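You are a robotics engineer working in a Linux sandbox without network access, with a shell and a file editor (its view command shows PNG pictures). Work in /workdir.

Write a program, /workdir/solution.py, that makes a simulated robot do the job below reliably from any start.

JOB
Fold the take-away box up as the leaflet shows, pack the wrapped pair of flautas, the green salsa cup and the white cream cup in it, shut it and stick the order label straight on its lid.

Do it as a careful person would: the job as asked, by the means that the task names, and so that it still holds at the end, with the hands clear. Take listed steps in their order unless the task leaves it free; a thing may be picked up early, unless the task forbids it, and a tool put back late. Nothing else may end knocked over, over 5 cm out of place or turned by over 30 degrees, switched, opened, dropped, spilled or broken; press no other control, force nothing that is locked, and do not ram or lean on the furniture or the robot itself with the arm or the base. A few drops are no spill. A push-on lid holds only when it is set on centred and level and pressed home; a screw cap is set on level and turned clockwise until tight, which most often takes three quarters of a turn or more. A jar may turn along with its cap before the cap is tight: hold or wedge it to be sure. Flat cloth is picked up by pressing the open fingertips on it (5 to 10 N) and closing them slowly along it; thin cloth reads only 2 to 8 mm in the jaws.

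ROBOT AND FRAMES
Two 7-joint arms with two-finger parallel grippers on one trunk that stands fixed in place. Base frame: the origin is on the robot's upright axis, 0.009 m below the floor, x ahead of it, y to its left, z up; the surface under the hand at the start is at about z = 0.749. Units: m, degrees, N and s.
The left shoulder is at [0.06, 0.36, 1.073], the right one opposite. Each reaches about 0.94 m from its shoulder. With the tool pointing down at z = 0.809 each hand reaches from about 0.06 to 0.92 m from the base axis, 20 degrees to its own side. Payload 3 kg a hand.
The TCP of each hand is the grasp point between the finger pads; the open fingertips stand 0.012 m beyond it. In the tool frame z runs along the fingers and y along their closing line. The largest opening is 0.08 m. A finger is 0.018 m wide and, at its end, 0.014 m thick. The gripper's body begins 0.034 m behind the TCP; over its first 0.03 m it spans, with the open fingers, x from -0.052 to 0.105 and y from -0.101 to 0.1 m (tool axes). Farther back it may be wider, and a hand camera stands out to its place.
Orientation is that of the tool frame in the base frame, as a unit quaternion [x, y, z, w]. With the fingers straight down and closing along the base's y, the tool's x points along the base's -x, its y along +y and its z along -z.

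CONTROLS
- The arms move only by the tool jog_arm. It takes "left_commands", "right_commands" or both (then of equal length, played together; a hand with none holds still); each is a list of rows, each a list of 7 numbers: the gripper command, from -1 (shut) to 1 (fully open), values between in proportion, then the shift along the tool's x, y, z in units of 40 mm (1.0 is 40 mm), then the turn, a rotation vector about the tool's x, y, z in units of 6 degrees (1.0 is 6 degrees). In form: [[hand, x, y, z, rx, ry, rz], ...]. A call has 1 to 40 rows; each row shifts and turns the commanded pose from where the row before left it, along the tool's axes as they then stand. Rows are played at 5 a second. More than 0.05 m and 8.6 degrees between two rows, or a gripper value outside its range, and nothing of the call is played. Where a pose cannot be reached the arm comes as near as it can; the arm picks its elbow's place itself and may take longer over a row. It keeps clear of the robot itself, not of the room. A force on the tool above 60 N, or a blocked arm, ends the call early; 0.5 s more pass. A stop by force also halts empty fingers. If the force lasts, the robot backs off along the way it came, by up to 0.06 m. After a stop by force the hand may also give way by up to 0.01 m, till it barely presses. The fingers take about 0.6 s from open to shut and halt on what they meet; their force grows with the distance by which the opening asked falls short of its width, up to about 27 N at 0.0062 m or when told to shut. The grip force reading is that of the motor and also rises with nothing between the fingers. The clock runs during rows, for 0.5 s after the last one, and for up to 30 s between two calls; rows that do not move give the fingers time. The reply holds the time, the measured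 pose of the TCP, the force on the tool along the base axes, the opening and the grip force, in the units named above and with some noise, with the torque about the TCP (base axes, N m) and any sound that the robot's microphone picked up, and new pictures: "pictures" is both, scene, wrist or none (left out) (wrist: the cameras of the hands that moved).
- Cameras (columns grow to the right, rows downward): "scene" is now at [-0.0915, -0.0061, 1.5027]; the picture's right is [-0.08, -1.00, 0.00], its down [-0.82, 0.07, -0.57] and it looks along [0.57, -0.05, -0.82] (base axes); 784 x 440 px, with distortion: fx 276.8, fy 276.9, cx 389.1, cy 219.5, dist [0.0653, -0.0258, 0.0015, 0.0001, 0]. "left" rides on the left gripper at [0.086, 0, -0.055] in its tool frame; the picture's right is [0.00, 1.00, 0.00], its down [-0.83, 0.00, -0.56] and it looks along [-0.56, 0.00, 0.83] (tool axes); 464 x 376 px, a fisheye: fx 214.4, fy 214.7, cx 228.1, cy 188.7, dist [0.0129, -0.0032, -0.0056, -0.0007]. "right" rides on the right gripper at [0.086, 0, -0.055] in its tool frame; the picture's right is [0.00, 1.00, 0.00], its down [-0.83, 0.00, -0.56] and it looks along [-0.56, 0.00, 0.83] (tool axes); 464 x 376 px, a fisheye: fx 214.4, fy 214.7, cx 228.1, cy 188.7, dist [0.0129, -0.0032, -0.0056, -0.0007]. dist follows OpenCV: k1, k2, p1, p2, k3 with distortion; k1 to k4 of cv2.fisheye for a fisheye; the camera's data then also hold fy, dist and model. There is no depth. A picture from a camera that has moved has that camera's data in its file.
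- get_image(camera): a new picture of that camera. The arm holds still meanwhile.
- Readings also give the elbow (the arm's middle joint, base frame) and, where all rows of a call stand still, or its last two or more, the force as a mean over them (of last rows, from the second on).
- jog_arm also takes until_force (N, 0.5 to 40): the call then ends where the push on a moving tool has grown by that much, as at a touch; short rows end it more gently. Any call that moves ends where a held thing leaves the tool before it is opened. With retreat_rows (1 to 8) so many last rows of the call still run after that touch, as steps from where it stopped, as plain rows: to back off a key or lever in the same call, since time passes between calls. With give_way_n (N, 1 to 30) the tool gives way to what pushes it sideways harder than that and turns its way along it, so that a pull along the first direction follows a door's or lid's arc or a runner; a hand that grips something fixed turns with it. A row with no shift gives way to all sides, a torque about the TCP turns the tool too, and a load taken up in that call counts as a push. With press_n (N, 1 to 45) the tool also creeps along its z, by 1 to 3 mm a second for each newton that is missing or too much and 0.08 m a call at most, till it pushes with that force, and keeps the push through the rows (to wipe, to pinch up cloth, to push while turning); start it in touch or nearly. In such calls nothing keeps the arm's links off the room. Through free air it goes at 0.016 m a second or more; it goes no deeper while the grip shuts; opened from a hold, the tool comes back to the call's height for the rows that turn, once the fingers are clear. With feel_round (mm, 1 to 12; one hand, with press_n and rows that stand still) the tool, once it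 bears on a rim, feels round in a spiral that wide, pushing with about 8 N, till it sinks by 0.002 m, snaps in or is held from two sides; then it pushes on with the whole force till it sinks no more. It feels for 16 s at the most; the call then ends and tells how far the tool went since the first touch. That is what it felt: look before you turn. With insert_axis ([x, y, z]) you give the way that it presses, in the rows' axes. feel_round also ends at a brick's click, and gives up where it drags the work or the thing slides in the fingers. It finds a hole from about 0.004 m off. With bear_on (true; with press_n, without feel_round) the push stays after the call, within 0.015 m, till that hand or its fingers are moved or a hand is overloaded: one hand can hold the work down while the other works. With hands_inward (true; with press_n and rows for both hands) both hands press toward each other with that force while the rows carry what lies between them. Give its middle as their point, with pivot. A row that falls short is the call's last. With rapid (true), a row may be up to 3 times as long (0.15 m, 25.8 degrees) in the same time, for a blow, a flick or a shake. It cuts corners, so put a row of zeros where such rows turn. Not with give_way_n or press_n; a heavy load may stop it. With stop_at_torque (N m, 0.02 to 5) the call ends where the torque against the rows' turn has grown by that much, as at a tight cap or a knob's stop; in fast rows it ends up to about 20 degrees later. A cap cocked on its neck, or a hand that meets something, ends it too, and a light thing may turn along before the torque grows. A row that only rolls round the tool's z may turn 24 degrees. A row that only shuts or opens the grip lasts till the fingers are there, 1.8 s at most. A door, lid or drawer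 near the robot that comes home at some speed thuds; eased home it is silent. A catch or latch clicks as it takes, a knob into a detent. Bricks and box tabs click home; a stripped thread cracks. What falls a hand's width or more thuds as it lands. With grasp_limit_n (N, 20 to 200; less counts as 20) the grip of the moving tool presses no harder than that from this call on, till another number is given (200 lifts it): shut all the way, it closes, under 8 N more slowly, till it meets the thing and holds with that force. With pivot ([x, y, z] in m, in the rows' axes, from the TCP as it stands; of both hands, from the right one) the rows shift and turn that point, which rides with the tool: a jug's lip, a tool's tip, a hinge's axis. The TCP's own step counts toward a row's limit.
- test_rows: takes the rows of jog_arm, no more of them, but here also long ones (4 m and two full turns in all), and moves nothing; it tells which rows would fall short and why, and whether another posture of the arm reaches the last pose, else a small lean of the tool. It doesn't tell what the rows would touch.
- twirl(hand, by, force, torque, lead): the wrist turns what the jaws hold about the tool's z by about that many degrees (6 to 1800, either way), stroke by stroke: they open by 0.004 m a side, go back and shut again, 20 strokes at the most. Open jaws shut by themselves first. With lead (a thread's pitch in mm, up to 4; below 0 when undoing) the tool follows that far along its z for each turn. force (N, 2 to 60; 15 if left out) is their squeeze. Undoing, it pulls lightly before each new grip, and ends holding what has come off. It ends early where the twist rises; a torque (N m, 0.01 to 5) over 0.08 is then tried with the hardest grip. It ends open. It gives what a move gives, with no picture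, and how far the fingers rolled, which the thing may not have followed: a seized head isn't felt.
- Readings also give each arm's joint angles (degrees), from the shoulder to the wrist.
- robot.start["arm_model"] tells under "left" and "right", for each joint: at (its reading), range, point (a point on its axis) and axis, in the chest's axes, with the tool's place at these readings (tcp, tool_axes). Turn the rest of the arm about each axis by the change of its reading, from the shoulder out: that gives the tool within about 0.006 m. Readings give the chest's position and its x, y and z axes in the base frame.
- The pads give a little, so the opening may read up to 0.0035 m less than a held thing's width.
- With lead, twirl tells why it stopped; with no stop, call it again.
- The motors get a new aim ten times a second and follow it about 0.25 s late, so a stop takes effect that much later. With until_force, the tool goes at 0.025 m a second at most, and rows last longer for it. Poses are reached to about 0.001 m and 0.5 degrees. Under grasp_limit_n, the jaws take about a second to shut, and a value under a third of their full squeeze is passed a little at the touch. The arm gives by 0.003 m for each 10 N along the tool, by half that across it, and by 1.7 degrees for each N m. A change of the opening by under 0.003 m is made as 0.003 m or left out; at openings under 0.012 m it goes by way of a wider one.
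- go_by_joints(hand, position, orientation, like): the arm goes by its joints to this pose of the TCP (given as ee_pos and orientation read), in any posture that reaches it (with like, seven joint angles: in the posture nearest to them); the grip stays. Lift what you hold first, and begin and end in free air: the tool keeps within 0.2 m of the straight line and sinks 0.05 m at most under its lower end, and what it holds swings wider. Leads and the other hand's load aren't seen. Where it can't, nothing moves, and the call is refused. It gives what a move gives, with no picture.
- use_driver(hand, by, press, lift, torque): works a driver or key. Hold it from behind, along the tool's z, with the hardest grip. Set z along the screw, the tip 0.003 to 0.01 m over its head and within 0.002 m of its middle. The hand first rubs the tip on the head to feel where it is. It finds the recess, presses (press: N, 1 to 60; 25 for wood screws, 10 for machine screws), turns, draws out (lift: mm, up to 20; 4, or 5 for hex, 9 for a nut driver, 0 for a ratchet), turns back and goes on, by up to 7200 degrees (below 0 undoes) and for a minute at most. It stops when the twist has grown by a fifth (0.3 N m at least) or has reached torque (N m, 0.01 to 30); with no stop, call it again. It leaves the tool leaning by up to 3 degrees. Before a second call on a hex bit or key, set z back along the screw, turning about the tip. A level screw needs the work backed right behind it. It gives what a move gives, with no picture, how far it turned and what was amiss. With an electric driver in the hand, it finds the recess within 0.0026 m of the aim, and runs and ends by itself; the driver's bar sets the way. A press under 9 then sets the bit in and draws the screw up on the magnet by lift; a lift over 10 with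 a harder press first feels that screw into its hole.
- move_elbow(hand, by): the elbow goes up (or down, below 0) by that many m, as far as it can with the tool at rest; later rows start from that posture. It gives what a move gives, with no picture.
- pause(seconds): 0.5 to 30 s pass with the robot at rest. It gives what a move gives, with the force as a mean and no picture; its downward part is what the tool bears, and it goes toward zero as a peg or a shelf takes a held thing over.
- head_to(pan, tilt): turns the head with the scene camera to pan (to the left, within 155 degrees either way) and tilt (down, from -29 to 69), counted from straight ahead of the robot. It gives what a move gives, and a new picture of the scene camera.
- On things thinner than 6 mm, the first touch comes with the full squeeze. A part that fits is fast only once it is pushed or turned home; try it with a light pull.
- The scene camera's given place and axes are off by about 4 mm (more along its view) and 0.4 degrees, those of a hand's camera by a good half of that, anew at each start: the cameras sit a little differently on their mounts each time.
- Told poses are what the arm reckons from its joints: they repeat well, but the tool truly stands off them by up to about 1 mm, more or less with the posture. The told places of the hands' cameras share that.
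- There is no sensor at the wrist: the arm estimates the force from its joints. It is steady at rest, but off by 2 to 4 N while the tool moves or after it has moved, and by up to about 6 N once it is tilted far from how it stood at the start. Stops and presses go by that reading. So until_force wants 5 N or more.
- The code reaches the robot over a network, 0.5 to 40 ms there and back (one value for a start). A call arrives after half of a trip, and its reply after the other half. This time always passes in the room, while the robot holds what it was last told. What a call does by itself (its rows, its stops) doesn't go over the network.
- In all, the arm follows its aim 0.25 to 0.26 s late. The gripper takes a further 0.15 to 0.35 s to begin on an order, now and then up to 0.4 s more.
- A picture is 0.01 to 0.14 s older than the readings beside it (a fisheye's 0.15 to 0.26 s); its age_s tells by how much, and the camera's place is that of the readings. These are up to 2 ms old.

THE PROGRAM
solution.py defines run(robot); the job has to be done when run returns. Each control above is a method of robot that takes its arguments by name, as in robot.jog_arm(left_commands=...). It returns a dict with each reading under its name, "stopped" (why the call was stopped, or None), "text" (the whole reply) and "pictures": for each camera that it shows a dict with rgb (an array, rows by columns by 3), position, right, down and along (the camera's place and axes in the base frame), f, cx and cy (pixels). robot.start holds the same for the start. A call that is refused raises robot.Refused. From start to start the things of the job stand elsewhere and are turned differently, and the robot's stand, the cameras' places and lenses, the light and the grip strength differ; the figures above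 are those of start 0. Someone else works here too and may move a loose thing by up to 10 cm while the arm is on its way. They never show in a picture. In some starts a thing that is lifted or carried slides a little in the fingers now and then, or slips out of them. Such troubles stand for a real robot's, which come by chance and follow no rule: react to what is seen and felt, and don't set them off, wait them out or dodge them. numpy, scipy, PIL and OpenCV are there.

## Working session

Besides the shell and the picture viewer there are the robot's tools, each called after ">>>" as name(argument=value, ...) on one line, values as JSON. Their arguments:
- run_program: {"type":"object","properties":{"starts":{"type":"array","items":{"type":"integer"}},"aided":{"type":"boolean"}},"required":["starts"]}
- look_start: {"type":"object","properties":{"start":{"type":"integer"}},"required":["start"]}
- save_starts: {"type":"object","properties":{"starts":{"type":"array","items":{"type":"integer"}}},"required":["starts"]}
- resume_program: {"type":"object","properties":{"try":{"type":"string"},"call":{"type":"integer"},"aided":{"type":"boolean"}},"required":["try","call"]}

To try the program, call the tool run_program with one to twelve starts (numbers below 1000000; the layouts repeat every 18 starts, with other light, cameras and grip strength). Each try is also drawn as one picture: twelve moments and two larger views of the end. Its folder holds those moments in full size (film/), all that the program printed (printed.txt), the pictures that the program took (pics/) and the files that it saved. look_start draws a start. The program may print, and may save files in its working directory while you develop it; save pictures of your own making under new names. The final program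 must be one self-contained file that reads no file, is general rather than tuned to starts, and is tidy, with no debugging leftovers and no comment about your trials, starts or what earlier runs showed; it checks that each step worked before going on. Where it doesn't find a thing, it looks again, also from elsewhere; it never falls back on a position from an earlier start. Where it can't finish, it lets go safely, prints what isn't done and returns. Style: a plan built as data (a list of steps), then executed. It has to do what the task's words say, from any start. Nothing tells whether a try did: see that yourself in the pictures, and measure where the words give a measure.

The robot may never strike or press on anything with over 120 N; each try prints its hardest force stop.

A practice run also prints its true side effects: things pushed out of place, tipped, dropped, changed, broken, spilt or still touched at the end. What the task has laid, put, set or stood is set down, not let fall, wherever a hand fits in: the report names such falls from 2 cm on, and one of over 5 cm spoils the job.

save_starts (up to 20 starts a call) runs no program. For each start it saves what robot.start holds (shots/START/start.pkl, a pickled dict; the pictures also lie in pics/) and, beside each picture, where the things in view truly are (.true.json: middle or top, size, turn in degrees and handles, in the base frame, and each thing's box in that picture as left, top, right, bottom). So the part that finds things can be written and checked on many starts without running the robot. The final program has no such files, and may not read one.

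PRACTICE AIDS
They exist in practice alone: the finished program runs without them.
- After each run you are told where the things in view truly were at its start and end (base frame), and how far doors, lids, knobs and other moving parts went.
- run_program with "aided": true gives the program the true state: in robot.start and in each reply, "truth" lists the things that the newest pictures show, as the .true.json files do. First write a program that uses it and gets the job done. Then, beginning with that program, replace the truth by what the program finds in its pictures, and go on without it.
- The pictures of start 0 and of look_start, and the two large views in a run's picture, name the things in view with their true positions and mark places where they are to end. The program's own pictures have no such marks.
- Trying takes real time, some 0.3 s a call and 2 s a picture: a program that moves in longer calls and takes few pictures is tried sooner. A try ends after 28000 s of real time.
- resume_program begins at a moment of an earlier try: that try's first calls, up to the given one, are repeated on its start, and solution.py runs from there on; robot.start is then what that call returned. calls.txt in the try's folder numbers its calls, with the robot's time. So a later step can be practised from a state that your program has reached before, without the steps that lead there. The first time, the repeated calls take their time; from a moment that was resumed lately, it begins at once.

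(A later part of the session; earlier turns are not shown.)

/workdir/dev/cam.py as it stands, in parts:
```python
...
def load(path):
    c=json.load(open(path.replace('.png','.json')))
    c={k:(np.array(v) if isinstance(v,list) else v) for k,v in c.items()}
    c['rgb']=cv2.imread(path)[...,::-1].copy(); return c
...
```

```bash
cd /workdir && cat src/e_find.py && cat dev/tail2.py dev/build.py dev/ed.py dev/st.sh dev/sum.sh dev/dryall.sh
```

```text
# ---------------------------------------------------------------- finding the things

BOARD, FOOD_HEIGHT, FLAUTAS_WIDTH, FEEDER_HEIGHT = 8.0, 25.0, 50.0, 75.0
FLAUTAS, SALSA, CREAM = 'flautas', 'salsa cup', 'cream cup'
LABEL = rectangle(-57, 57, -38, 38)
FEEDER = rectangle(-34, 85, -60, 60)
FLAUTA_ENDS = [rectangle(-64, -32, -24, 24), rectangle(32, 64, -24, 24)]
PATTERNS = {
    'label': [('grey', [LABEL, FEEDER, FEEDER - (0, 0, FEEDER_HEIGHT)], 30, 0.5), ('light', [LABEL], 14, 1.0)],
    'board': [('pink', [rectangle(-86, 86, -101, 101)], 20, 1.0)],
    FLAUTAS: [('orange', FLAUTA_ENDS, 9, 0.6), ('checked', [rectangle(-25, 25, -25, 25, 8)], 14, 0.5)],
    SALSA: [('lime', [disc(27)], 9, 0.7), ('lime', [disc(17)], 0, -0.4), ('white', [disc(18)], 8, 0.3),
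            ('pale', [disc(27)], 9, 0.3)],
    CREAM: [('white', [disc(27)], 9, 1.0), ('lime', [disc(27)], 0, -1.5)],
}
PACKED_PATTERNS = {
    FLAUTAS: PATTERNS[FLAUTAS],
    SALSA: [('dim white', [disc(18)], 6, 1.0)],
    CREAM: [('dim white', [disc(27)], 6, 1.0)],
}


def box_faces(frame, angles):
    return [frame.to_base(face) for skin in (-CARD / 2, CARD / 2) for face in folded(angles, skin)]


def find_table_edge(views, height):
    """A frame on the table's near edge, with x into the table: the straight step in colour that all views share."""
    grid = level_grid((345, -50, height), (165, 330), 3.0)
    steps, weights = 0, 0.5
    for view in views:
        colours, known = view.plan(np.log(view.rgb + 30), grid)
        step, known = colours[4:] - colours[:-4], known[4:] * known[:-4]
        steps, weights = steps + known * np.minimum(np.linalg.norm(step, axis=2) + step[..., 0], 0.5), weights + known
    steps, across = np.float32(steps / weights), grid[0, :, 1] - grid[0, :, 1].mean()
    best = (None, 0.15)
    for yaw in np.arange(-15, 15.1, 0.5):
        rows = np.arange(len(steps))[:, None] - across * np.tan(np.radians(yaw)) / 3
        along = sample(steps, np.stack([np.indices(rows.shape)[1], rows], -1))
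        scores = ndimage.uniform_filter1d(np.percentile(along, 25, axis=1), 3)
        if scores.max() > best[1]:
            best = Frame(*grid[scores.argmax() + 2].mean(0), yaw), scores.max()
    return best[0]


def rim(polygon):
    """Points all along a polygon's outline."""
    return np.vstack(np.linspace(polygon, np.roll(polygon, -1, 0), 40))


class Eyes:
    """Takes pictures and keeps what they told about the things."""

    def __init__(self, robot, arms):
        self.robot, self.arms = robot, arms
        self.mounts = {camera: np.zeros(6) for camera in ('scene', 'left', 'right')}
        self.box, self.creases = None, {}
        self.label, self.board, self.food = None, None, {}

    def views_in(self, reply):
        hands = {name: self.arms.measured(side, self.arms.width(side)) for side, name in NAME.items()}
        return [View(camera, picture, self.mounts[camera], hands) for camera, picture in reply['pictures'].items()]

    def look(self, *cameras):
        self.arms.rest(0.5)
        return [view for camera in cameras for view in self.views_in(self.robot.get_image(camera=camera))]

    def find_blank(self, views):
        frame, score = scan(views, [('green', folded({}), 25, 1)], (500, 0, 745), (300, 450), range(-180, 180, 5), 5.0)
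        if score > 0.6:
            self.box = frame
            self.gauge([view for view in views if view.camera != 'scene'], 15)
        return self.box

    def gauge(self, views, height_slack):
        """Fits the flat blank and the mounts of the hand cameras to views from several sides."""
        fit = Fit(views, lambda values: box_faces(Frame(*values), {}), [*self.box.origin, self.box.yaw],
                  [20, 20, height_slack, 6], 'green', adjust=('left', 'right'))
        if fit.share < 0.8:
            raise Trouble('the views of the flat box do not agree')
        self.box = Frame(*fit.values)
        for camera, mount in fit.mounts.items():
            self.mounts[camera][:] = mount

    def find_box(self, views, *loose):
        """Measures the box's place and the angles of the named creases. Tells how far the place was off."""
        def shape(values):
            return box_faces(Frame(*values[:2], old.origin[2], values[2]), {**self.creases, **dict(zip(loose, values[3:]))})

        def fit_from(frame):
            return Fit(views, shape, [*frame.origin[:2], frame.yaw, *[self.creases.get(name, 0) for name in loose]],
                       [10, 10, 4] + [12] * len(loose), 'green')

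        old = self.box
        fit = fit_from(old)
        if fit.share < 0.8:
            faces = folded(self.creases)
            lift = (0, 0, np.vstack(faces)[:, 2].mean())
            frame, _ = scan(views[:1], [('green', [face - lift for face in faces], 25, 1)], old.origin + lift, 130,
                            old.yaw + np.arange(-45, 46, 5), 4.0)
            fit = max(fit, fit_from(frame), key=lambda f: f.share)
        if fit.share < 0.5:
            raise Trouble('the box does not look as it should')
        self.box = Frame(*fit.values[:2], old.origin[2], fit.values[2])
        self.creases.update(zip(loose, fit.values[3:]))
        return self.box.gap(old)

    def find_board(self, views, middle, reach=160):
        """The corners of the board that the food lies on."""
        def shape(values):
            x, y, yaw, length, width = values
            return [Frame(x, y, middle[2], yaw).to_base(rectangle(-length, length, -width, width, z)) for z in (0, -BOARD)]

        frame, score = scan(views, PATTERNS['board'], middle, reach, range(-90, 90, 6), 5.0)
        if score < 0.35:
            return None
        fit = Fit(views, shape, [*frame.origin[:2], frame.yaw, 86, 101], [15, 15, 6, 10, 10], 'pink', (24, 14, 8, 4))
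        return shape(fit.values)[0]

    def find_food(self, views, name, middle, reach, patterns=PATTERNS):
        """The frame of a piece of food, with the origin under its middle, at the given middle's height."""
        lift = (0, 0, 0.6 * FOOD_HEIGHT if name == FLAUTAS else FOOD_HEIGHT)
        frame, score = scan(views, patterns[name], np.add(middle, lift), reach, range(-90, 90, 6) if name == FLAUTAS else (0,))
        if score < 0.33:
            return None
        frame, _ = scan(views, patterns[name], frame.origin, 8, frame.yaw + np.arange(-6, 7) if name == FLAUTAS else (0,), 1.0)
        return Frame(*(frame.origin - lift), frame.yaw)

    def measure_cup(self, views, frame):
        """The diameter of a cup's lid."""
        fits = [Fit(views, lambda values: [disc(values[3])[::2] * 1.008 + values[:3]],
                    [*frame.to_base((0, 0, FOOD_HEIGHT - 1.5)), radius], [4, 4, 2, 4], reaches=(6, 4, 3))
                for radius in (31, 29, 27, 25)]
        return 2 * max(fits, key=lambda fit: fit.share - ramp(abs(fit.values[3] - 27.5), 4, 8)).values[3]

    def find_label(self, views, middle, reach=160):
        """The frame of the label on its feeder, with x toward its far end."""
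        frame, score = scan(views, PATTERNS['label'], middle, reach, range(-72, 73, 4), 4.0)
        if score < 0.35:
            return None
        return frame if views[0].camera == 'scene' else self.fit_label(views, frame)

    def fit_label(self, views, frame):
        fit = Fit(views, lambda values: [Frame(*values[:2], frame.origin[2], values[2]).to_base(LABEL)],
                  [*frame.origin[:2], frame.yaw], [8, 8, 5], reaches=(10, 5, 3))
        return Frame(*fit.values[:2], frame.origin[2], fit.values[2]) if fit.share > 0.4 else None


# ---- dev only
import pickle, base64, copy, traceback
np.set_printoptions(precision=1, suppress=True, linewidth=200)
LOG = open('log.txt', 'w')
CUR = [0, '']
def log(*a): print(*a, file=LOG, flush=True)
def short(n): return ''.join(w[0] for w in n.split()[2:]).upper()
TRUE_NAME = {FLAUTAS: 'wrapped pair of flautas', SALSA: 'green salsa cup', CREAM: 'white cream cup'}
CREASE = {'front': 'FW', 'back': 'BW', 'lid': 'L', 'tuck': 'TF', **{f'{s} {p}': s[0].upper() + c for s in ('left', 'right') for p, c in
          (('front ear', 'FE'), ('back ear', 'BE'), ('wing', 'LW'), ('outer', 'OW'), ('top', 'WT'), ('inner', 'IW'))}}
class Spy:
    def __init__(s, r): s.r = r; s.n = 0; s.T = {}; s.all = {t['name']: t for t in r.start.get('truth', [])}; s.start = r.start; s.Refused = r.Refused; s.fake = type(r).__name__ == 'Fake'
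    def __getattr__(s, k):
        def f(**kw):
            s.n += 1; o = getattr(s.r, k)(**kw)
            if k == 'get_image': s.T.update({t['name']: t for t in o.get('truth', [])}); s.all.update(s.T)
            return o
        return f
def fmt(a): return '[' + ' '.join('%.0f' % x for x in a) + ']'
def true_box(T, near):
    b = T.get('take-away box'); ang = {short(t['name']): t['now'] for t in T.values() if 'now' in t}
    F = None
    if b and b['tilt'] < 5: F = Frame(*1000 * np.array(b['centre'][:2]), near.origin[2], near.yaw + wrap(b['yaw'] + 90 - near.yaw, 180))
    for n, off in (('front wall', (-61.5, 0)), ('back wall', (61.5, 0)), ('right outer wall', (0, -98.3)), ('left outer wall', (0, 98.3))):
        t = T.get('take-away box ' + n)
        if t and not F and not b:
            yaw = near.yaw + wrap(np.degrees(np.arctan2(t['axis'][1], t['axis'][0])) - near.yaw, 90)
            F = Frame(*(1000 * np.array(t['pivot'][:2]) - rz(yaw)[:2, :2] @ off), near.origin[2], yaw)
    l = T.get('take-away box lid')
    if F and l and 'BW' not in ang:
        d = F.from_base(1000 * np.array(l['pivot'])); ang['BW'] = np.degrees(np.arctan2(d[2] - 1.3, d[0] - 61.5))
    for n in ('left', 'right'):
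        e = T.get('take-away box %s back ear' % n)
        if F and e and 'BW' not in ang:
            d = F.from_base(1000 * np.array(e['centre'])); ang['BW'] = np.degrees(np.arctan2(d[2] - 1.3, d[0] - 61.5) - np.arctan2(27.5 * sin(e['now']), 30.7))
    return F, ang
def state_line(T, F):
    if F is None: return ''
    G, ang = true_box(T, F); b = T.get('take-away box'); o = []
    if b: o.append('box%s y%.0f t%s' % (fmt(F.from_base(1000 * np.array(b['centre']))), wrap(b['yaw'] + 90 - F.yaw, 180), b['tilt']))
    elif G: o.append('box~%s y%.0f' % (fmt(F.from_base(G.origin)[:2]), G.yaw - F.yaw))
    o += sorted('%s=%.0f' % kv for kv in ang.items() if abs(kv[1]) > 1.5 and (abs(kv[1] - 90) > 1.5 or kv[0] in ('BW', 'L')))
    for h in 'LR':
        if h + 'WT' in ang and h + 'IW' in ang and 'lock' in CUR[1] and (h == 'L') == ('left' in CUR[1]):
            a = np.cumsum([ang.get(h + 'OW', 90), ang[h + 'WT'], ang[h + 'IW']]); o.append('tab[%.1f %.1f]' % (98.3 + cos(a) @ (63, 6.7, 62.5), 1.3 + sin(a) @ (63, 6.7, 62.5)))
    for k, n in (*TRUE_NAME.items(), ('label', 'order label')):
        t = T.get(n)
        if t and (np.abs(F.from_base(1000 * np.array(t['centre']))[1]) < 120 or t['tilt'] > 3): o.append('%s%s y%.0f t%s' % (k[:5], fmt(F.from_base(1000 * np.array(t['centre']))), wrap(t['yaw'] + 90 - F.yaw, 180), t['tilt']))
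    return ' '.join(o)
def run(robot):
    spy = Spy(robot); job = Job(spy); A, E = job.arms, job.eyes; cur = CUR; looks = []
    if spy.fake: globals()['need'] = lambda *a: None
    move0, look0, box0, food0, label0, fitl0, gauge0 = A.move, E.look, E.find_box, E.find_food, E.find_label, E.fit_label, E.gauge
    def move(paths, frame=BASE, **kw):
        try: return move0(paths, frame, **kw)
        finally:
            known = ('stops so far', 't:', 'left_', 'right_', 'chest', 'head', 'left joints', 'right joints')
            ex = ' | '.join(l[:200] for l in A.reading['text'].split('\n') if l and not l.startswith(known))
            ex = re.sub(r'the force on the tool changed by as much.*', 'TOUCH', ex); o = []
            for h, p in paths.items():
                a = frame.aim(p[-1]); m = A.measured(h); d = frame.from_base(m.at(a.point)) - p[-1].place; f = A.force(h) @ rz(frame.yaw)
                o.append('%s%s%s w%.1f%s%s' % (NAME[h][0].upper(), fmt(p[-1].place), ' d' + fmt(d) if np.abs(d).max() > 1.6 else '', A.width(h), ' g%.0f' % A.reading[NAME[h] + '_grasp_force'] if A.reading[NAME[h] + '_grasp_force'] > 2 and A.width(h) > 4 else '', ' F' + fmt(f) if np.abs(f).max() > 5 else ''))
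                print(h, list(m.place), Rotation.from_matrix(m.axes).as_quat().tolist(), list(A.reading[NAME[h] + '_joint angles']), file=open('joints.txt', 'a'))
            st = ''
            if cur[0] in VERBOSE and not spy.fake:
                spy.T = {}; spy.get_image(camera=NAME[h]); st = ':: ' + state_line(spy.T, E.box)
            log(' t%.0f' % A.reading['t'], ' '.join(o), ex, st)
    def look(*c):
        spy.T = {}
        if spy.fake: return []
        V = look0(*c); log('   look', len(looks), *c, state_line(spy.T, E.box))
        looks.append(1); hands = {n: vars(A.measured(h, A.width(h))) for h, n in NAME.items()}
        pickle.dump(dict(step=cur[:], pics={v.camera: v.lens for v in V}, hands=hands, T=spy.T, mounts=E.mounts, box=E.box and vars(E.box), creases=E.creases), open('look%03d.pkl' % (len(looks) - 1), 'wb'))
        return V
    def find_box(V, *loose, **kw):
        if spy.fake: E.creases.update({n: E.creases.get(n, 0) for n in loose}); return 0
        old = E.box; oldc = dict(E.creases); G, ang = true_box(spy.T, old)
        try: r = box0(V, *loose, **kw)
        except Trouble as e:
            log('   SIGHT FAILED', e); r = 0
            if 'box' not in TRUST: raise
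        log('   box', fmt([*E.box.origin[:2], E.box.yaw]), 'moved %.0f' % r, 'err %s' % np.r_[G.from_base(E.box.origin)[:2], E.box.yaw - G.yaw] if G else '', ' '.join('%s %.0f/%.0f' % (CREASE[n], E.creases.get(n, 0), ang.get(CREASE[n], np.nan)) for n in loose))
        if 'box' in TRUST:
            E.creases.update({n: ang.get(CREASE[n], oldc.get(n, 0)) for n in loose})
            if not G: E.box = old; r = 0
            elif G.gap(E.box) > 2: E.box = G; r = G.gap(old)
        return r
    def thing(n, z, dy=0):
        t = spy.all.get(n); return t and Frame(*1000 * np.array(t['centre'][:2]), z, t['yaw'] + dy)
    def find_food(V, name, middle, reach, *p):
        G = thing(TRUE_NAME[name], middle[2])
        if G and name != FLAUTAS: G.yaw = 0
        if spy.fake: return G if np.linalg.norm(G.origin - middle) < 200 else Frame(*middle, 90)
        F = food0(V, name, middle, reach, *p)
        log('   ' + name, F and fmt([*F.origin[:2], F.yaw]), 'err %s' % np.r_[(F.origin - G.origin)[:2], wrap(F.yaw - G.yaw, 180)] if F and G else '')
        return G if 'food' in TRUST and G else F
    def label_by(f, z):
        def g(V, *a):
            G = thing('order label', z(*a), 90)
            if spy.fake: return G if 'press' not in cur[1] else a[0]
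            F = f(V, *a); log('   label', F and fmt([*F.origin[:2], F.yaw]), 'err %s' % np.r_[(F.origin - G.origin)[:2], wrap(F.yaw - G.yaw, 180)] if F and G else '')
            return G if 'label' in TRUST and G else F
        return g
    def gauge(V, k):
        if not V: return
        gauge0(V, k); b = spy.all.get('take-away box')
        log('   gauge', np.r_[E.box.origin, E.box.yaw], 'err %s' % np.r_[E.box.origin - 1000 * np.array([*b['centre'][:2], b['foot_top_z'][0]]), wrap(E.box.yaw - b['yaw'] - 90, 180)] if b else '', E.mounts['left'], E.mounts['right'])
    board0 = E.find_board
    def find_board(V, middle, reach=160):
        t = spy.all.get('pink prep board'); G = t and thing('pink prep board', middle[2]).to_base(rectangle(*np.outer(t['size'][:2], (-500, 500)).ravel()))
        if spy.fake: return G
        F = board0(V, middle, reach); log('   board', F is not None and fmt(F.mean(0)), 'err %s' % np.linalg.norm(F[:, None] - G, axis=2).min(1) if t and F is not None else '')
        return G if t and 'food' in TRUST else F
    E.find_board = find_board
    cup0 = E.measure_cup
    def measure_cup(V, F):
        if spy.fake: return 55
        D = cup0(V, F); t = spy.all.get('green salsa cup'); log('   cup D %.1f' % D, t and 1000 * t['size'][0], len(V)); return D
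    E.measure_cup = measure_cup
    A.move, E.look, E.find_box, E.find_food, E.gauge = move, look, find_box, find_food, gauge
    E.find_label, E.fit_label = label_by(label0, lambda m, *r: m[2]), label_by(fitl0, lambda f, *a: f.origin[2])
    enc = lambda o: ('F', vars(o)) if isinstance(o, Frame) else ('A', vars(o)) if isinstance(o, Aim) else {k: enc(v) for k, v in o.items()} if isinstance(o, dict) else [enc(v) for v in o] if isinstance(o, tuple) else o
    def dec(o):
        if isinstance(o, tuple) and isinstance(o[0], str): x = object.__new__({'F': Frame, 'A': Aim}[o[0]]); vars(x).update(o[1]); return x
        return {k: dec(v) for k, v in o.items()} if isinstance(o, dict) else tuple(map(dec, o)) if isinstance(o, list) else o
    parts = lambda: [{k: enc(v) for k, v in vars(o).items() if not callable(v) and k not in ('robot', 'arms', 'eyes', 'reading', 'gauge_views')} for o in (job, A, E)]
    if STATE:
        spy.n, S = pickle.loads(base64.b64decode(STATE))
        for o, s in zip((job, A, E), S): vars(o).update(dec(s))
    for i, P in list(enumerate(PLAN))[FIRST:LAST + 1]:
        cur[:] = i, P.what; log('== %d %s @%d' % (i, P.what, spy.n)); pickle.dump((spy.n, parts()), open('state%02d.pkl' % i, 'wb'))
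        def action(*a):
            try: P.action(*a)
            except Exception as e:
                log('TROUBLE', e if isinstance(e, Trouble) else traceback.format_exc()); look('left', 'right'); raise
        try: ok = perform(job, P._replace(action=action))
        except Exception: ok = False
        if not ok: log('GAVE UP'); return
        if i == 0: log('   edge', job.edge.origin, job.edge.yaw)
    log('END', state_line(spy.all, E.box))
"""usage: build.py [last=N] [from=RUN:STEP] [verbose=a-b,c] [trust=box,food,label]"""
import sys,glob,base64,pickle
o=dict(a.split('=') for a in sys.argv[1:]); first=0; st=''
if 'from' in o:
    r,first=o['from'].split(':'); first=int(first); d=sorted(glob.glob('/workdir/runs/'+r+'*'))[0]; b=open(d+'/state%02d.pkl'%first,'rb').read(); st=base64.b64encode(b).decode(); print('resume',d.split('/')[-1],'call',pickle.loads(b)[0])
vb=[i for p in o.get('verbose','').split(',') if p for i in range(int(p.split('-')[0]),int(p.split('-')[-1])+1)]
src=''.join(open(f).read() for f in sorted(glob.glob('/workdir/src/*.py')))+open('/workdir/dev/tail2.py').read()
src+='\nFIRST, LAST, VERBOSE, TRUST, STATE = %r\n'%((first,int(o.get('last',99)),vb,o.get('trust','box,food,label').split(','),st),)
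open('/workdir/solution.py','w').write(src+(open(o['exp']).read() if 'exp' in o else ''))
import re
def sub(f, a, b):
    p='/workdir/'+(f if '/' in f else 'src/'+f+'.py'); s=open(p).read(); assert s.count(a)==1, (f, s.count(a), a[:60]); open(p,'w').write(s.replace(a,b))
def meth(f, name, new):
    """replace a whole def (any indent)"""
    p='/workdir/src/'+f+'.py'; s=open(p).read()
    m=re.search(r'^( *)def %s\(.*\n(?:(?:\1 .*)?\n)*?(?=\n*(?:\Z|(?!\1 |\n)))'%name, s, re.M); assert m, name
    open(p,'w').write(s[:m.start()]+new.lstrip('\n')+s[m.end():])
# usage: st.sh RUNDIR FROM TO
awk -v a=$2 -v b=${3:-$2} '/^==/{s=$2} s>=a&&s<=b' $(ls -d /workdir/runs/$1* | head -1)/log.txt | tr -s ' ' | cut -c1-260
# short summary of the last N runs: steps reached, troubles, odd replies
for d in $(ls -d /workdir/runs/* | tail -${1:-1}); do echo "#### $(basename $d)"; awk '/^==/{s=$2; w=$0} /TROUBLE|FAILED|stopped|short|thud|crack|Error|reach|clear|cup D/{if($1!="==" && $0 !~ /TOUCH|left the tool/) {sub(/hand out of reach, approached as far as the arm can/,"SHORT"); print s":"substr($0,1,190)}} END{if($1!="END")print w; else print $0}' $d/log.txt | tr -s ' '; done
# per layout: worst warning of each kind per step
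mkdir -p /workdir/tmp/d; cd /workdir
for n in ${@:-$(seq 0 17)}; do echo $n; done | xargs -P2 -I{} sh -c 'mkdir -p tmp/d/{}; WD=/workdir/tmp/d/{} python dev/fake.py {} > tmp/d/{}.txt 2>&1'
python - $@ <<'P'
import re,sys
for n in sys.argv[1:] or range(18):
    w={};s=0;x=''
    for l in open(f'/workdir/tmp/d/{n}.txt'):
        if l.startswith('=='): s=int(l.split()[1]); what=l
        if 'TROUBLE' in l or 'Error' in l: x+=l
        for k,v,p in re.findall(r'(\w+):(-?\d+)\(([^)]*)\)',l):
            if k=='food' and 'pack' in what or k=='feeder' and 'take the label' in what and p[1]=='f': continue
            if (s,k) not in w or int(v)<w[s,k][0]: w[s,k]=(int(v),p)
    print(n,'|',' '.join('%d:%s%d(%s)'%(*k,*v) for k,v in w.items()),x)
P
```

```bash
cd /workdir && cat dev/kin.py dev/clr.py dev/fake.py
```

```text
import numpy as np, pickle, cv2
from scipy.spatial.transform import Rotation as Rot
from scipy.spatial import ConvexHull
# Franka modified DH
DH=[(0,.333,0),(0,0,-90),(0,.316,90),(.0825,0,90),(-.0825,.384,-90),(0,0,90),(.088,0,90)]
BASE={'left':np.array([.06,.36,.74]),'right':np.array([.06,-.36,.74])}
SG={'left':np.array([-1,1,-1,-1,-1,-1,-1]),'right':np.array([1,1,1,-1,1,-1,1])}
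OFF=np.array([0,0,0,0,0,180,45.])
def to_q(h,read): return np.radians(SG[h]*np.array(read)+OFF)
def to_read(h,q): return (np.degrees(q)-OFF)*SG[h]
def frames(h,q):
    T=np.eye(4); T[:3,3]=BASE[h]; out=[T]
    for (a,d,al),t in zip(DH,q):
        ca,sa=np.cos(np.radians(al)),np.sin(np.radians(al)); c,s=np.cos(t),np.sin(t)
        T=T@np.array([[c,-s,0,a],[s*ca,c*ca,-sa,-d*sa],[s*sa,c*sa,ca,d*ca],[0,0,0,1]]); out.append(T)
    E=np.eye(4); E[:3,:3]=Rot.from_euler('z',135,degrees=True).as_matrix(); E[2,3]=.207
    out.append(T@E); return out
if __name__=='__main__':
  np.set_printoptions(precision=4,suppress=True)
  for i in (0,3):
    s=pickle.load(open(f'/workdir/shots/{i}/start.pkl','rb'))
    for h in BASE:
        T=frames(h,to_q(h,s['arm_model'][h]['at']))
        print(h,T[-1][:3,3],s[h+'_ee_pos'],Rot.from_matrix(T[-1][:3,:3]).as_quat(),T[4][:3,3],s[h+'_elbow'],s['arm_model'][h]['range'][6])
  for h,r in (('left',[3.2, 36.9, 24.7, 125.3, 51.1, 18.2, -122.3]),('right',[79.6, 29.8, -24.3, 140.4, 44.8, 16.8, 20.5])):
        T=frames(h,to_q(h,r)); print(T[-1][:3,3],Rot.from_matrix(T[-1][:3,:3]).as_quat())
import sys; sys.path.insert(0,'/workdir/dev')
import numpy as np
from fake import hand_parts
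exec(''.join(open('/workdir/src/'+f).read() for f in ('a_head.py','b_motion.py','c_box.py')))
np.set_printoptions(precision=1,suppress=True,linewidth=200)
def pdist(P,v):
    e1=v[1]-v[0]; e1/=np.linalg.norm(e1); n=np.cross(e1,v[len(v)//2+1]-v[0]); n/=np.linalg.norm(n); e2=np.cross(n,e1)
    q=(P-v[0])@np.array([e1,e2]).T; h=np.abs((P-v[0])@n); o=(v-v[0])@np.array([e1,e2]).T; o2=np.roll(o,-1,0); d=o2-o
    t=np.clip(((q[:,None]-o)*d).sum(2)/(d*d).sum(1),0,1); e=np.linalg.norm(q[:,None]-o-t[...,None]*d,axis=2).min(1)
    c=((o[:,1]>q[:,None,1])!=(o2[:,1]>q[:,None,1]))&(q[:,None,0]<o[:,0]+d[:,0]*(q[:,None,1]-o[:,1])/np.where(d[:,1]==0,1e-9,d[:,1]))
    return np.hypot(np.maximum(h-1.3,0),np.where(c.sum(1)%2,0,e))
def parts(aim): return {k:aim.at((0,0,0))+v@aim.axes.T for k,v in hand_parts(aim.opening).items()}
def near(aim,lim=10,**ang):
    out=folded({k.replace('_',' '):v for k,v in ang.items()}); r={}
    for p,P in parts(aim).items():
        if P[:,2].min()<lim: r[p,'table']=P[:,2].min()
        for k,v in out.items():
            if np.any(P.min(0)-v.max(0)>lim) or np.any(v.min(0)-P.max(0)>lim): continue
            d=pdist(P,v).min()
            if d<lim: r[p,k]=d
    return r
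def show(r): return ', '.join('%s-%s:%.0f'%(*k,d) for k,d in r.items())
"""Offline dry run: kinematics, clearances and a sketch. usage: fake.py START [program]"""
import sys, pickle, json, glob, os, numpy as np, cv2
sys.path.insert(0,'/workdir/dev')
from kin import frames,to_q,to_read
from scipy.spatial import cKDTree, ConvexHull
from scipy.spatial.transform import Rotation as Rot
def hull_pts(v,d=7):
    v=np.array(v,float); H=ConvexHull(v); out=[]
    for s in H.simplices:
        a,b,c=v[s]; n=int(max(np.linalg.norm(b-a),np.linalg.norm(c-a),np.linalg.norm(c-b))/d)+1
        i,j=np.meshgrid(np.arange(n+1),np.arange(n+1)); m=i+j<=n
        out.append(a+np.outer(i[m]/n,b-a)+np.outer(j[m]/n,c-a))
    p=np.vstack([v]+out); _,k=np.unique(np.round(p/(d*.7)),axis=0,return_index=True); return np.vstack([v,p[k]])
def slab(*lv): return [(x,y,-up) for up,x0,x1,y0,y1 in lv for x in (x0,x1) for y in (y0,y1)]
def cyl(r,u0,u1): return [(r*np.cos(a),r*np.sin(a),-u) for a in np.arange(16)*np.pi/8 for u in (u0,u1)]
BLOCK_Y=float(os.environ.get('BY',35))
PARTS={'body':hull_pts(slab((46,-15,15,-98,98),(62,-21,21,-102,102),(100,-28,28,-98,98),(112,-28,28,-85,85))),
 'block':hull_pts(slab((50,-52,-28,-BLOCK_Y,BLOCK_Y),(95,-52,-28,-BLOCK_Y,BLOCK_Y))),
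 'cam':hull_pts(slab((57,80,100,-15,15),(75,70,110,-15,15),(95,80,100,-15,15))),
 'stalk':hull_pts(slab((76,70,80,-10,10),(90,70,80,-10,10),(98,25,30,-10,10),(112,25,30,-10,10))),
 'wrist':hull_pts(cyl(44,112,200),10)}
FINGER=hull_pts(slab((0,-9,9,0,13.5),(37,-10,10,0,25),(50,-10,10,0,25)),3)
def hand_parts(w):
    return dict(PARTS,fA=FINGER+[0,w/2,0],fB=FINGER*[1,-1,1]-[0,w/2,0])
def capsules(h,T):
    P=lambda k,*p:T[k][:3,:3]@np.array(p,float)+1000*T[k][:3,3]
    pr=(0,-60,-120) if h=='right' else (60,0,-120)
    return {'up':(P(3,0,0,-316),P(3,0,0,-70),62),'elb':(P(4,0,0,-60),P(4,0,0,60),60),'fore':(P(5,0,0,-340),P(5,0,0,-210),58),
      'fore2':(P(5,0,60,-200),P(5,0,90,-30),36),'w5':(P(5,0,0,0),P(5,0,82,0),48),'w7':(P(7,0,0,-42),P(7,0,0,60),46),'knob':(P(8,0,0,-120),P(8,*pr),28)}
def cap_pts(c):
    return {k:(a+np.linspace(0,1,12)[:,None]*(b-a),r) for k,(a,b,r) in c.items()}
class Fake:
    fake=True
    class Refused(Exception): pass
    def __init__(s,n,prog=None):
        s.start=pickle.load(open(f'/workdir/shots/{n%18}/start.pkl','rb')); s.prog=prog
        s.q={h:to_q(h,s.start[h+'_joint angles']) for h in ('left','right')}; s.home={h:s.q[h].copy() for h in s.q}
        s.lim={h:np.sort(np.stack([to_q(h,np.array(s.start['arm_model'][h]['range'])[:,k]) for k in (0,1)]),0) for h in s.q}
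        s.cmd={h:(np.array(s.start[h+'_ee_pos']),Rot.from_quat(s.start[h+'_orientation']).as_matrix()) for h in s.q}
        s.w={h:80. for h in s.q}; s.t=0; s.box=None; s.ang={}; s.snaps=[]; s.n=0; s.quiet=False; s.worst={}
        th={}
        for f in sum([glob.glob(f'/workdir/shots/{n%18+k}/pics/*.true.json') for k in (36,18,0)],[]):
            for t in json.load(open(f))['things']: th[t['name']]=t
        s.th=th; s.start['truth']=list(th.values()); s.z=1000*th['take-away box']['foot_top_z'][0]
        def blk(c,yaw,size,z0,z1):
            v=np.array([(a*size[0]/2,b*size[1]/2,z) for a in (-1,1) for b in (-1,1) for z in (z0,z1)])
            return hull_pts(v)@Rot.from_euler('z',yaw,degrees=True).as_matrix().T+[c[0],c[1],s.z]
        l=th['order label']; a=np.radians(l['yaw']+90)
        s.obs={'feeder':blk(1000*np.array(l['centre'][:2])+28*np.array([np.cos(a),np.sin(a)]),l['yaw'],(120,120),0,75)}
        s.obs['food']=np.vstack([blk(1000*np.array(th[k]['centre']),th[k]['yaw'],1000*np.array(th[k]['size']),8,34) for k in ('wrapped pair of flautas','green salsa cup','white cream cup')])
        s.tree={k:cKDTree(v) for k,v in s.obs.items()}
    def ik(s,h,p,R):
        q=s.q[h].copy(); lo,hi=s.lim[h]+np.radians([[1],[-1]]); hi[3]=-np.radians(32)
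        for it in range(40):
            T=frames(h,q); e=np.r_[p-T[8][:3,3],.3*Rot.from_matrix(R@T[8][:3,:3].T).as_rotvec()]
            if it>1 and np.linalg.norm(e)<2e-5: break
            J=np.array([np.r_[np.cross(T[i][:3,2],T[8][:3,3]-T[i][:3,3]),.3*T[i][:3,2]] for i in range(1,8)]).T
            W=np.diag(np.clip(np.minimum(q-lo,hi-q)/.12,.02,1))
            Ji=W@J.T@np.linalg.inv(J@W@J.T+1e-5*np.eye(6))
            dq=Ji@e; dq*=min(1,.15/(np.abs(dq).max()+1e-9))
            q=np.clip(q+dq*(.4 if it<3 else 1)+(np.eye(7)-Ji@J)@(s.home[h]-q)*(.003 if it==0 else 0),lo,hi)
        s.q[h]=q; return np.linalg.norm(e)*1000
    def geo(s,h):
        T=frames(h,s.q[h]); R=T[8][:3,:3]; p=1000*T[8][:3,3]+12*R[:,2]
        g={k:(v@R.T+p,0) for k,v in hand_parts(s.w[h]).items()}; g.update(cap_pts(capsules(h,T))); return g
    def clear(s,m):
        G={h:s.geo(h) for h in s.q}
        def upd(k,d,what):
            if k not in m or d<m[k][0]: m[k]=(d,what)
        Rt={k:(cKDTree(p),r,p.mean(0),np.linalg.norm(p-p.mean(0),axis=1).max()) for k,(p,r) in G['right'].items()}
        for k,(p,r) in G['left'].items():
            c=p.mean(0); rad=np.linalg.norm(p-c,axis=1).max()
            for k2,(t,r2,c2,rad2) in Rt.items():
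                if np.linalg.norm(c-c2)-rad-rad2-r-r2<60: upd('arms',t.query(p,distance_upper_bound=200)[0].min()-r-r2,k+'/'+k2)
        for h in G:
            for k,(p,r) in G[h].items():
                if k[0]!='f' or k[1]=='o': upd('table',p[:,2].min()-r-s.z,h[0]+k)
                upd('platform',np.hypot(np.maximum(p[:,0]-167,0),np.maximum(p[:,2]-740,0)).min()-r,h[0]+k)
                if p[:,2].min()-r-s.z<110:
                    for o,t in s.tree.items(): upd(o,t.query(p,distance_upper_bound=100)[0].min()-r,h[0]+k)
            d=np.degrees(np.minimum(s.q[h]-s.lim[h][0],s.lim[h][1]-s.q[h])); upd('joint',d.min(),h[0]+str(d.argmin()+1))
    def jog_arm(s,left_commands=None,right_commands=None,**kw):
        C={h:c for h,c in (('left',left_commands),('right',right_commands)) if c}; m={}; s.n+=1; err=0
        for i in range(len(list(C.values())[0])):
            for h,c in C.items():
                r=np.array(c[i]); p,R=s.cmd[h]; assert np.linalg.norm(r[1:4])<=1.25 and abs(r[0])<=1
                s.cmd[h]=(p+R@r[1:4]*.04,R@Rot.from_rotvec(np.radians(6*r[4:])).as_matrix()); s.w[h]=40*(r[0]+1)
                err=max(err,s.ik(h,*s.cmd[h]))
            s.t+=.2; s.clear(m)
        s.t+=.5; lim=dict(arms=13,table=-7,feeder=12,food=8,joint=4,platform=10)
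        bad={k:v for k,v in m.items() if v[0]<lim[k]}
        if err>1: bad['IK']=(-err,'')
        for k,v in bad.items():
            if k not in s.worst or v[0]<s.worst[k][0]: s.worst[k]=(round(v[0]),v[1],s.n)
        return s.reply(' '.join('%s:%.0f(%s)'%(k,*v) for k,v in bad.items())+(''.join(' '+str(to_read(h,s.q[h]).round().astype(int).tolist()) for h in C) if os.environ.get('J') else ''))
    def reply(s,text=''):
        r={'t':s.t,'stopped':None,'text':text,'pictures':{}}
        for h in s.q:
            r.update({h+'_ee_pos':s.cmd[h][0],h+'_orientation':Rot.from_matrix(s.cmd[h][1]).as_quat(),h+'_force':[0,0,0],h+'_grasp_force':0,h+'_gripper_width':s.w[h]/1000,h+'_joint angles':to_read(h,s.q[h]).round()})
        return r
    def go_by_joints(s,hand,position,orientation,like):
        s.q[hand]=to_q(hand,like); s.cmd[hand]=(np.array(position),Rot.from_quat(orientation).as_matrix()); e=s.ik(hand,*s.cmd[hand]); s.t+=3; return s.reply('IK %.0f'%e)
    def get_image(s,camera): return s.reply()
    def pause(s,seconds): s.t+=seconds; return s.reply()
    def state(s,F,ang):
        s.ang.update(ang); out={k:F.to_base(v) for k,v in zip(s.prog['PANELS'],s.prog['folded'](s.ang))}; G={h:s.geo(h) for h in s.q}; o=[]
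        for k,v in out.items():
            n=np.cross(v[1]-v[0],v[-1]-v[0]); n/=np.linalg.norm(n); t=cKDTree(hull_pts(np.vstack([v+n*1.3,v-n*1.3]),4))
            for h in G:
                for p,(pts,r) in G[h].items():
                    d=t.query(pts,distance_upper_bound=100)[0].min()-r
                    if d<(3 if p in('fA','fB') else 9): o.append('%s%s-%s:%.0f'%(h[0],p,k,d))
        s.prog['log']('   #%d near'%len(s.snaps),', '.join(o)); s.snaps.append((F,out,G))
    def draw(s,idx,path='/workdir/tmp/m.png'):
        rows=[]
        for i in idx:
            F,out,G=s.snaps[i]; row=[]
            for ax,ay,oy in (((0,-1,0),(0,0,-1),400),((1,0,0),(0,0,-1),400),((0,-1,0),(-1,0,0),280)):
                sc=.7; im=np.full((int(440*sc),int(640*sc),3),255,np.uint8)
                pr=lambda P:((F.from_base(P)@np.array([ax,ay]).T+[320,oy])*sc).round().astype(np.int32)
                def poly(P,col,r=0,a=.25):
                    q=pr(P)
                    if r: q=np.vstack([q+(sc*r*np.array([np.cos(t),np.sin(t)])).astype(np.int32) for t in np.arange(16)*np.pi/8])
                    q=cv2.convexHull(q); l=im.copy(); cv2.fillPoly(l,[q],col); cv2.addWeighted(l,a,im,1-a,0,im); cv2.polylines(im,[q],True,col,1,cv2.LINE_AA)
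                for v in s.obs.values(): poly(v,(90,90,90))
                for h,col in (('left',(200,60,0)),('right',(0,0,220))):
                    for p,r in G[h].values(): poly(p,col,r,.1 if r else .2)
                for v in out.values(): poly(v,(0,140,0),0,.15)
                if ay[2]: cv2.line(im,(0,int(oy*sc)),(999,int(oy*sc)),(0,0,0))
                cv2.putText(im,str(i),(3,15),0,.5,(0,0,0)); im[:,-1]=0; row.append(im)
            rows.append(np.hstack(row))
        cv2.imwrite(path,np.vstack(rows))
if __name__=='__main__':
    os.chdir(os.environ.get('WD','/workdir/tmp')); prog={}; exec(open('/workdir/solution.py').read(),prog)
    f=Fake(int(sys.argv[1]),prog)
    for d in os.environ.get('Q','').split():
        for l in open(glob.glob('/workdir/runs/%s*/joints.txt'%d)[0]):
            h='left' if l[0]=='1' else 'right'; f.q[h]=to_q(h,eval(l[l.rindex('['):])); T=frames(h,f.q[h])[8]; f.cmd[h]=(T[:3,3],T[:3,:3])
        f.start.update(f.reply())
    prog['run'](f)
    import re
    print(re.sub(r' d\[[^]]*\] e\S+| F\[[^]]*\]','',open('log.txt').read()))
    if len(sys.argv)>2: f.draw([int(a) for a in sys.argv[2:]])
```

```bash
cd /workdir && sh dev/st.sh 076_start1 9 12; echo; sh dev/st.sh 076_start2 9 12
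```

```text
== 9 change hands @92
 t157 R[-32 -82 27] d[3 -7 -1] w22.4 g9 F[10 -18 -4] 
 t159 R[-32 -82 27] d[4 -10 -1] w9.9 g42 F[10 -22 -1] 
 t160 L[-62 77 36] w50.0 F[-4 7 -1] 
 t163 L[-61 158 118] w50.0 
 t164 R[-32 -95 27] w9.2 g42 
 look 9 left box[-21 0 6] y0 t1 BW=90 RIW=88 RWT=93
 box [429 -204 0] moved 22 err [-0.1 3.9 0.2] L -2/nan
== 10 fold the left ears @100
 t172 L[-88 135 90] w0.0 
 t173 L[-88 135 38] w0.0 
 t175 L[-28 80 38] w0.0 
 t177 L[108 165 45] w79.6 
 t178 L[108 136 36] w79.6 
 t179 L[36 108 38] w79.6 
 t180 L[25 106 38] w49.6 
 t184 L[25 68 33] w49.6 
 t186 L[25 135 38] w49.6 
 t189 L[-20 205 170] w79.6 
 look 10 left box[0 -4 7] y-0 t1 BW=87 RIW=88 RWT=92
 box [429 -207 -0] moved 3 err [ 0.1 1.2 -0.2] BW 87/87 LFE 75/nan LBE 76/nan
== 11 raise the left side @112
 t192 R[-11 -104 27] d[0 2 -1] w9.2 g42 
 t193 L[-9 237 74] w45.6 
 t196 L[-5 165 112] w45.9 
 t197 L[-5 165 112] w7.8 
 t198 L[-5 165 71] w7.8 F[1 6 -1] R[-11 -96 27] w9.5 g41 F[-1 -5 -1] 
 t199 L[-5 98 99] d[1 39 -9] w7.8 left hand out of reach, approached as far as the arm can: row 3 (row 3: the arm would meet the other arm; short by 0.006 m and 2.0 degrees) 
 t200 L[-9 100 100] d[4 53 -17] w45.9 left hand out of reach, approached as far as the arm can: row 1 (row 1: the arm would meet the other arm; short by 0.006 m and 0.0 degrees) 
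 t201 L[-9 60 82] d[4 92 2] w45.9 left hand out of reach, approached as far as the arm can: row 1 (row 1: the arm would meet the other arm; short by 0.012 m and 4.0 degrees) 
== 12 stand the left side @120
 t203 L[-9 228 125] w45.6 
 t206 L[-9 160 58] w45.9 F[-1 7 2] 
 t210 L[-9 100 37] d[5 46 27] w45.9 stopped in row 6 (left hand): the force on the tool passed its limit at 67 N (the readings are from after the stop); the commanded pose is now the measured one 
TROUBLE stopped in row 6 (left hand): the force on the tool passed its limit at 67 N (the readings are from after the stop); the commanded pose is now the measured one
 look 11 left right box[1 -11 5] y-1 t2 BW=87 LBE=84 LFE=83 LIW=-3 LOW=51 LWT=-2
GAVE UP

== 9 change hands @92
 t161 R[-32 -81 27] d[1 -5 -2] w23.0 g8 F[7 -15 -4] 
 t163 R[-32 -81 27] d[3 -8 -2] w9.8 g30 F[8 -22 -1] 
 t165 L[-63 78 36] w50.1 F[-3 7 4] 
 t166 L[-63 160 118] w50.1 
 t168 R[-32 -95 27] w9.5 g30 
 look 9 left box[-20 0 6] y0 t1 BW=90 RIW=88 RWT=92
 box [428 -275 -0] moved 23 err [-1.6 4.4 -0.4] L -3/nan
== 10 fold the left ears @100
 t175 L[-88 135 90] w0.0 
 t176 L[-88 135 38] w0.0 
 t178 L[-28 80 38] w0.0 
 t180 L[108 165 45] w80.1 
 t181 L[108 136 36] w80.1 
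 t183 L[36 108 38] w80.1 
 t184 L[25 106 38] w50.1 F[-2 6 1] 
 t188 L[25 68 33] w49.8 F[-2 7 2] 
 t190 L[25 135 38] w50.1 
 t193 L[-20 205 170] w80.1 
 look 10 left box[2 -4 6] y0 t0 BW=88 RWT=92
 box [431 -278 -1] moved 4 err [ 0.9 1.1 -0.6] BW 91/88 LFE 75/nan LBE 76/nan
== 11 raise the left side @112
 t195 R[-12 -104 27] d[-0 2 -1] w9.5 g30 
 t197 L[-9 237 74] w45.9 
 t200 L[-5 165 112] w46.2 
 t201 L[-5 165 112] w8.7 
 t202 L[-5 165 71] w8.7 R[-12 -97 27] w9.5 g30 
 t205 L[-5 98 99] d[1 -0 2] w8.7 F[0 7 2] 
 t207 L[-9 100 100] w45.6 
 t209 L[-9 60 82] w45.6 F[-2 6 5] 
== 12 stand the left side @120
 t212 L[-9 228 125] d[-0 -2 1] w45.6 
 t214 L[-9 160 58] w45.6 
 t217 L[-9 100 37] w45.6 F[-2 3 6] 
 t218 R[-12 -97 27] w36.4 
 t221 R[-20 -205 170] w80.1 
 t222 L[-9 100 38] w45.9 
```

```bash
cd /workdir && ls runs/076_start1 | head -30; head -c 1500 runs/076_start1/calls.txt; grep -c . runs/076_start1/joints.txt; python - <<'P'
import pickle
s=pickle.load(open('/workdir/shots/0/start.pkl','rb'))
for h in ('left','right'): print(h, s['arm_model'][h]['range'])
P
```

```text
calls.txt
film
film.png
joints.txt
log.txt
look000.pkl
look001.pkl
look002.pkl
look003.pkl
look004.pkl
look005.pkl
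look006.pkl
look007.pkl
look008.pkl
look009.pkl
look010.pkl
look011.pkl
pics
printed.txt
solution.py
state00.pkl
state01.pkl
state02.pkl
state03.pkl
state04.pkl
state05.pkl
state06.pkl
state07.pkl
state08.pkl
state09.pkl
1 2.3 s jog_arm
2 3.3 s pause
3 3.4 s get_image
4 3.4 s get_image
5 6.4 s jog_arm
6 7.4 s pause
7 7.5 s get_image
8 7.5 s get_image
9 10.1 s jog_arm
10 11.1 s pause
11 11.2 s get_image
12 11.2 s get_image
13 15.4 s jog_arm
14 16.5 s pause
15 16.5 s get_image
16 16.6 s get_image
17 17.9 s jog_arm
18 19.0 s pause
19 19.0 s get_image
20 19.1 s get_image
21 20.1 s jog_arm
22 21.8 s jog_arm
23 22.7 s jog_arm
24 24.5 s jog_arm
25 28.7 s jog_arm
26 30.8 s jog_arm
27 31.8 s pause
28 31.9 s get_image
29 31.9 s get_image
30 35.6 s jog_arm
31 36.8 s jog_arm
32 38.3 s jog_arm
33 41.0 s jog_arm
34 41.8 s jog_arm
35 44.1 s jog_arm
36 45.1 s jog_arm
37 47.0 s jog_arm
38 48.5 s jog_arm
39 50.3 s jog_arm
40 51.4 s jog_arm
41 57.5 s jog_arm
42 60.3 s jog_arm
43 64.1 s jog_arm
44 66.6 s jog_arm
45 67.6 s pause
46 67.7 s get_image
47 70.7 s jog_arm
48 72.3 s jog_arm
49 74.2 s jog_arm
50 75.5 s jog_arm
51 77.1 s jog_arm
52 78.6 s jog_arm
53 80.2 s jog_arm
54 81.6 s jog_arm
55 83.5 s jog_arm
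56 87.0 s jog_arm
57 88.1 s pause
58 88.1 s get_image
59 91.6 s jog_arm
60 92.9 s jog_arm
61 94.6 s jog_arm
62 96.6 s jog_arm
63 97.5 s jog_arm
64 99.0 s jog_arm
65 100.4 s jog_arm
66 104.1 s jog_arm
67 105.9 s jog_arm
68 109.2 s jog_arm
69 110.2 s pause
70 110.3 s get_image
71 111.6 s jog_arm
72 112.7 s jog_arm
73 115.4 s jog_arm
74 116.6 s jog_arm
75 118.1 s jog_arm
76 121.1 s jog_arm
77 122.2 s jog_arm
78 124.9 s jog_arm
79 129.2 s jog_arm
80 131.1 s jog_arm
81 133.7 s jog_arm
82 135.2 s jog_arm
83 137.1 s 109
left [[-164.0, 164.0], [-99.0, 99.0], [-164.0, 164.0], [6.0, 174.0], [-164.0, 164.0], [-33.0, 179.0], [-209.0, 119.0]]
right [[-164.0, 164.0], [-99.0, 99.0], [-164.0, 164.0], [6.0, 174.0], [-164.0, 164.0], [-33.0, 179.0], [-209.0, 119.0]]
```

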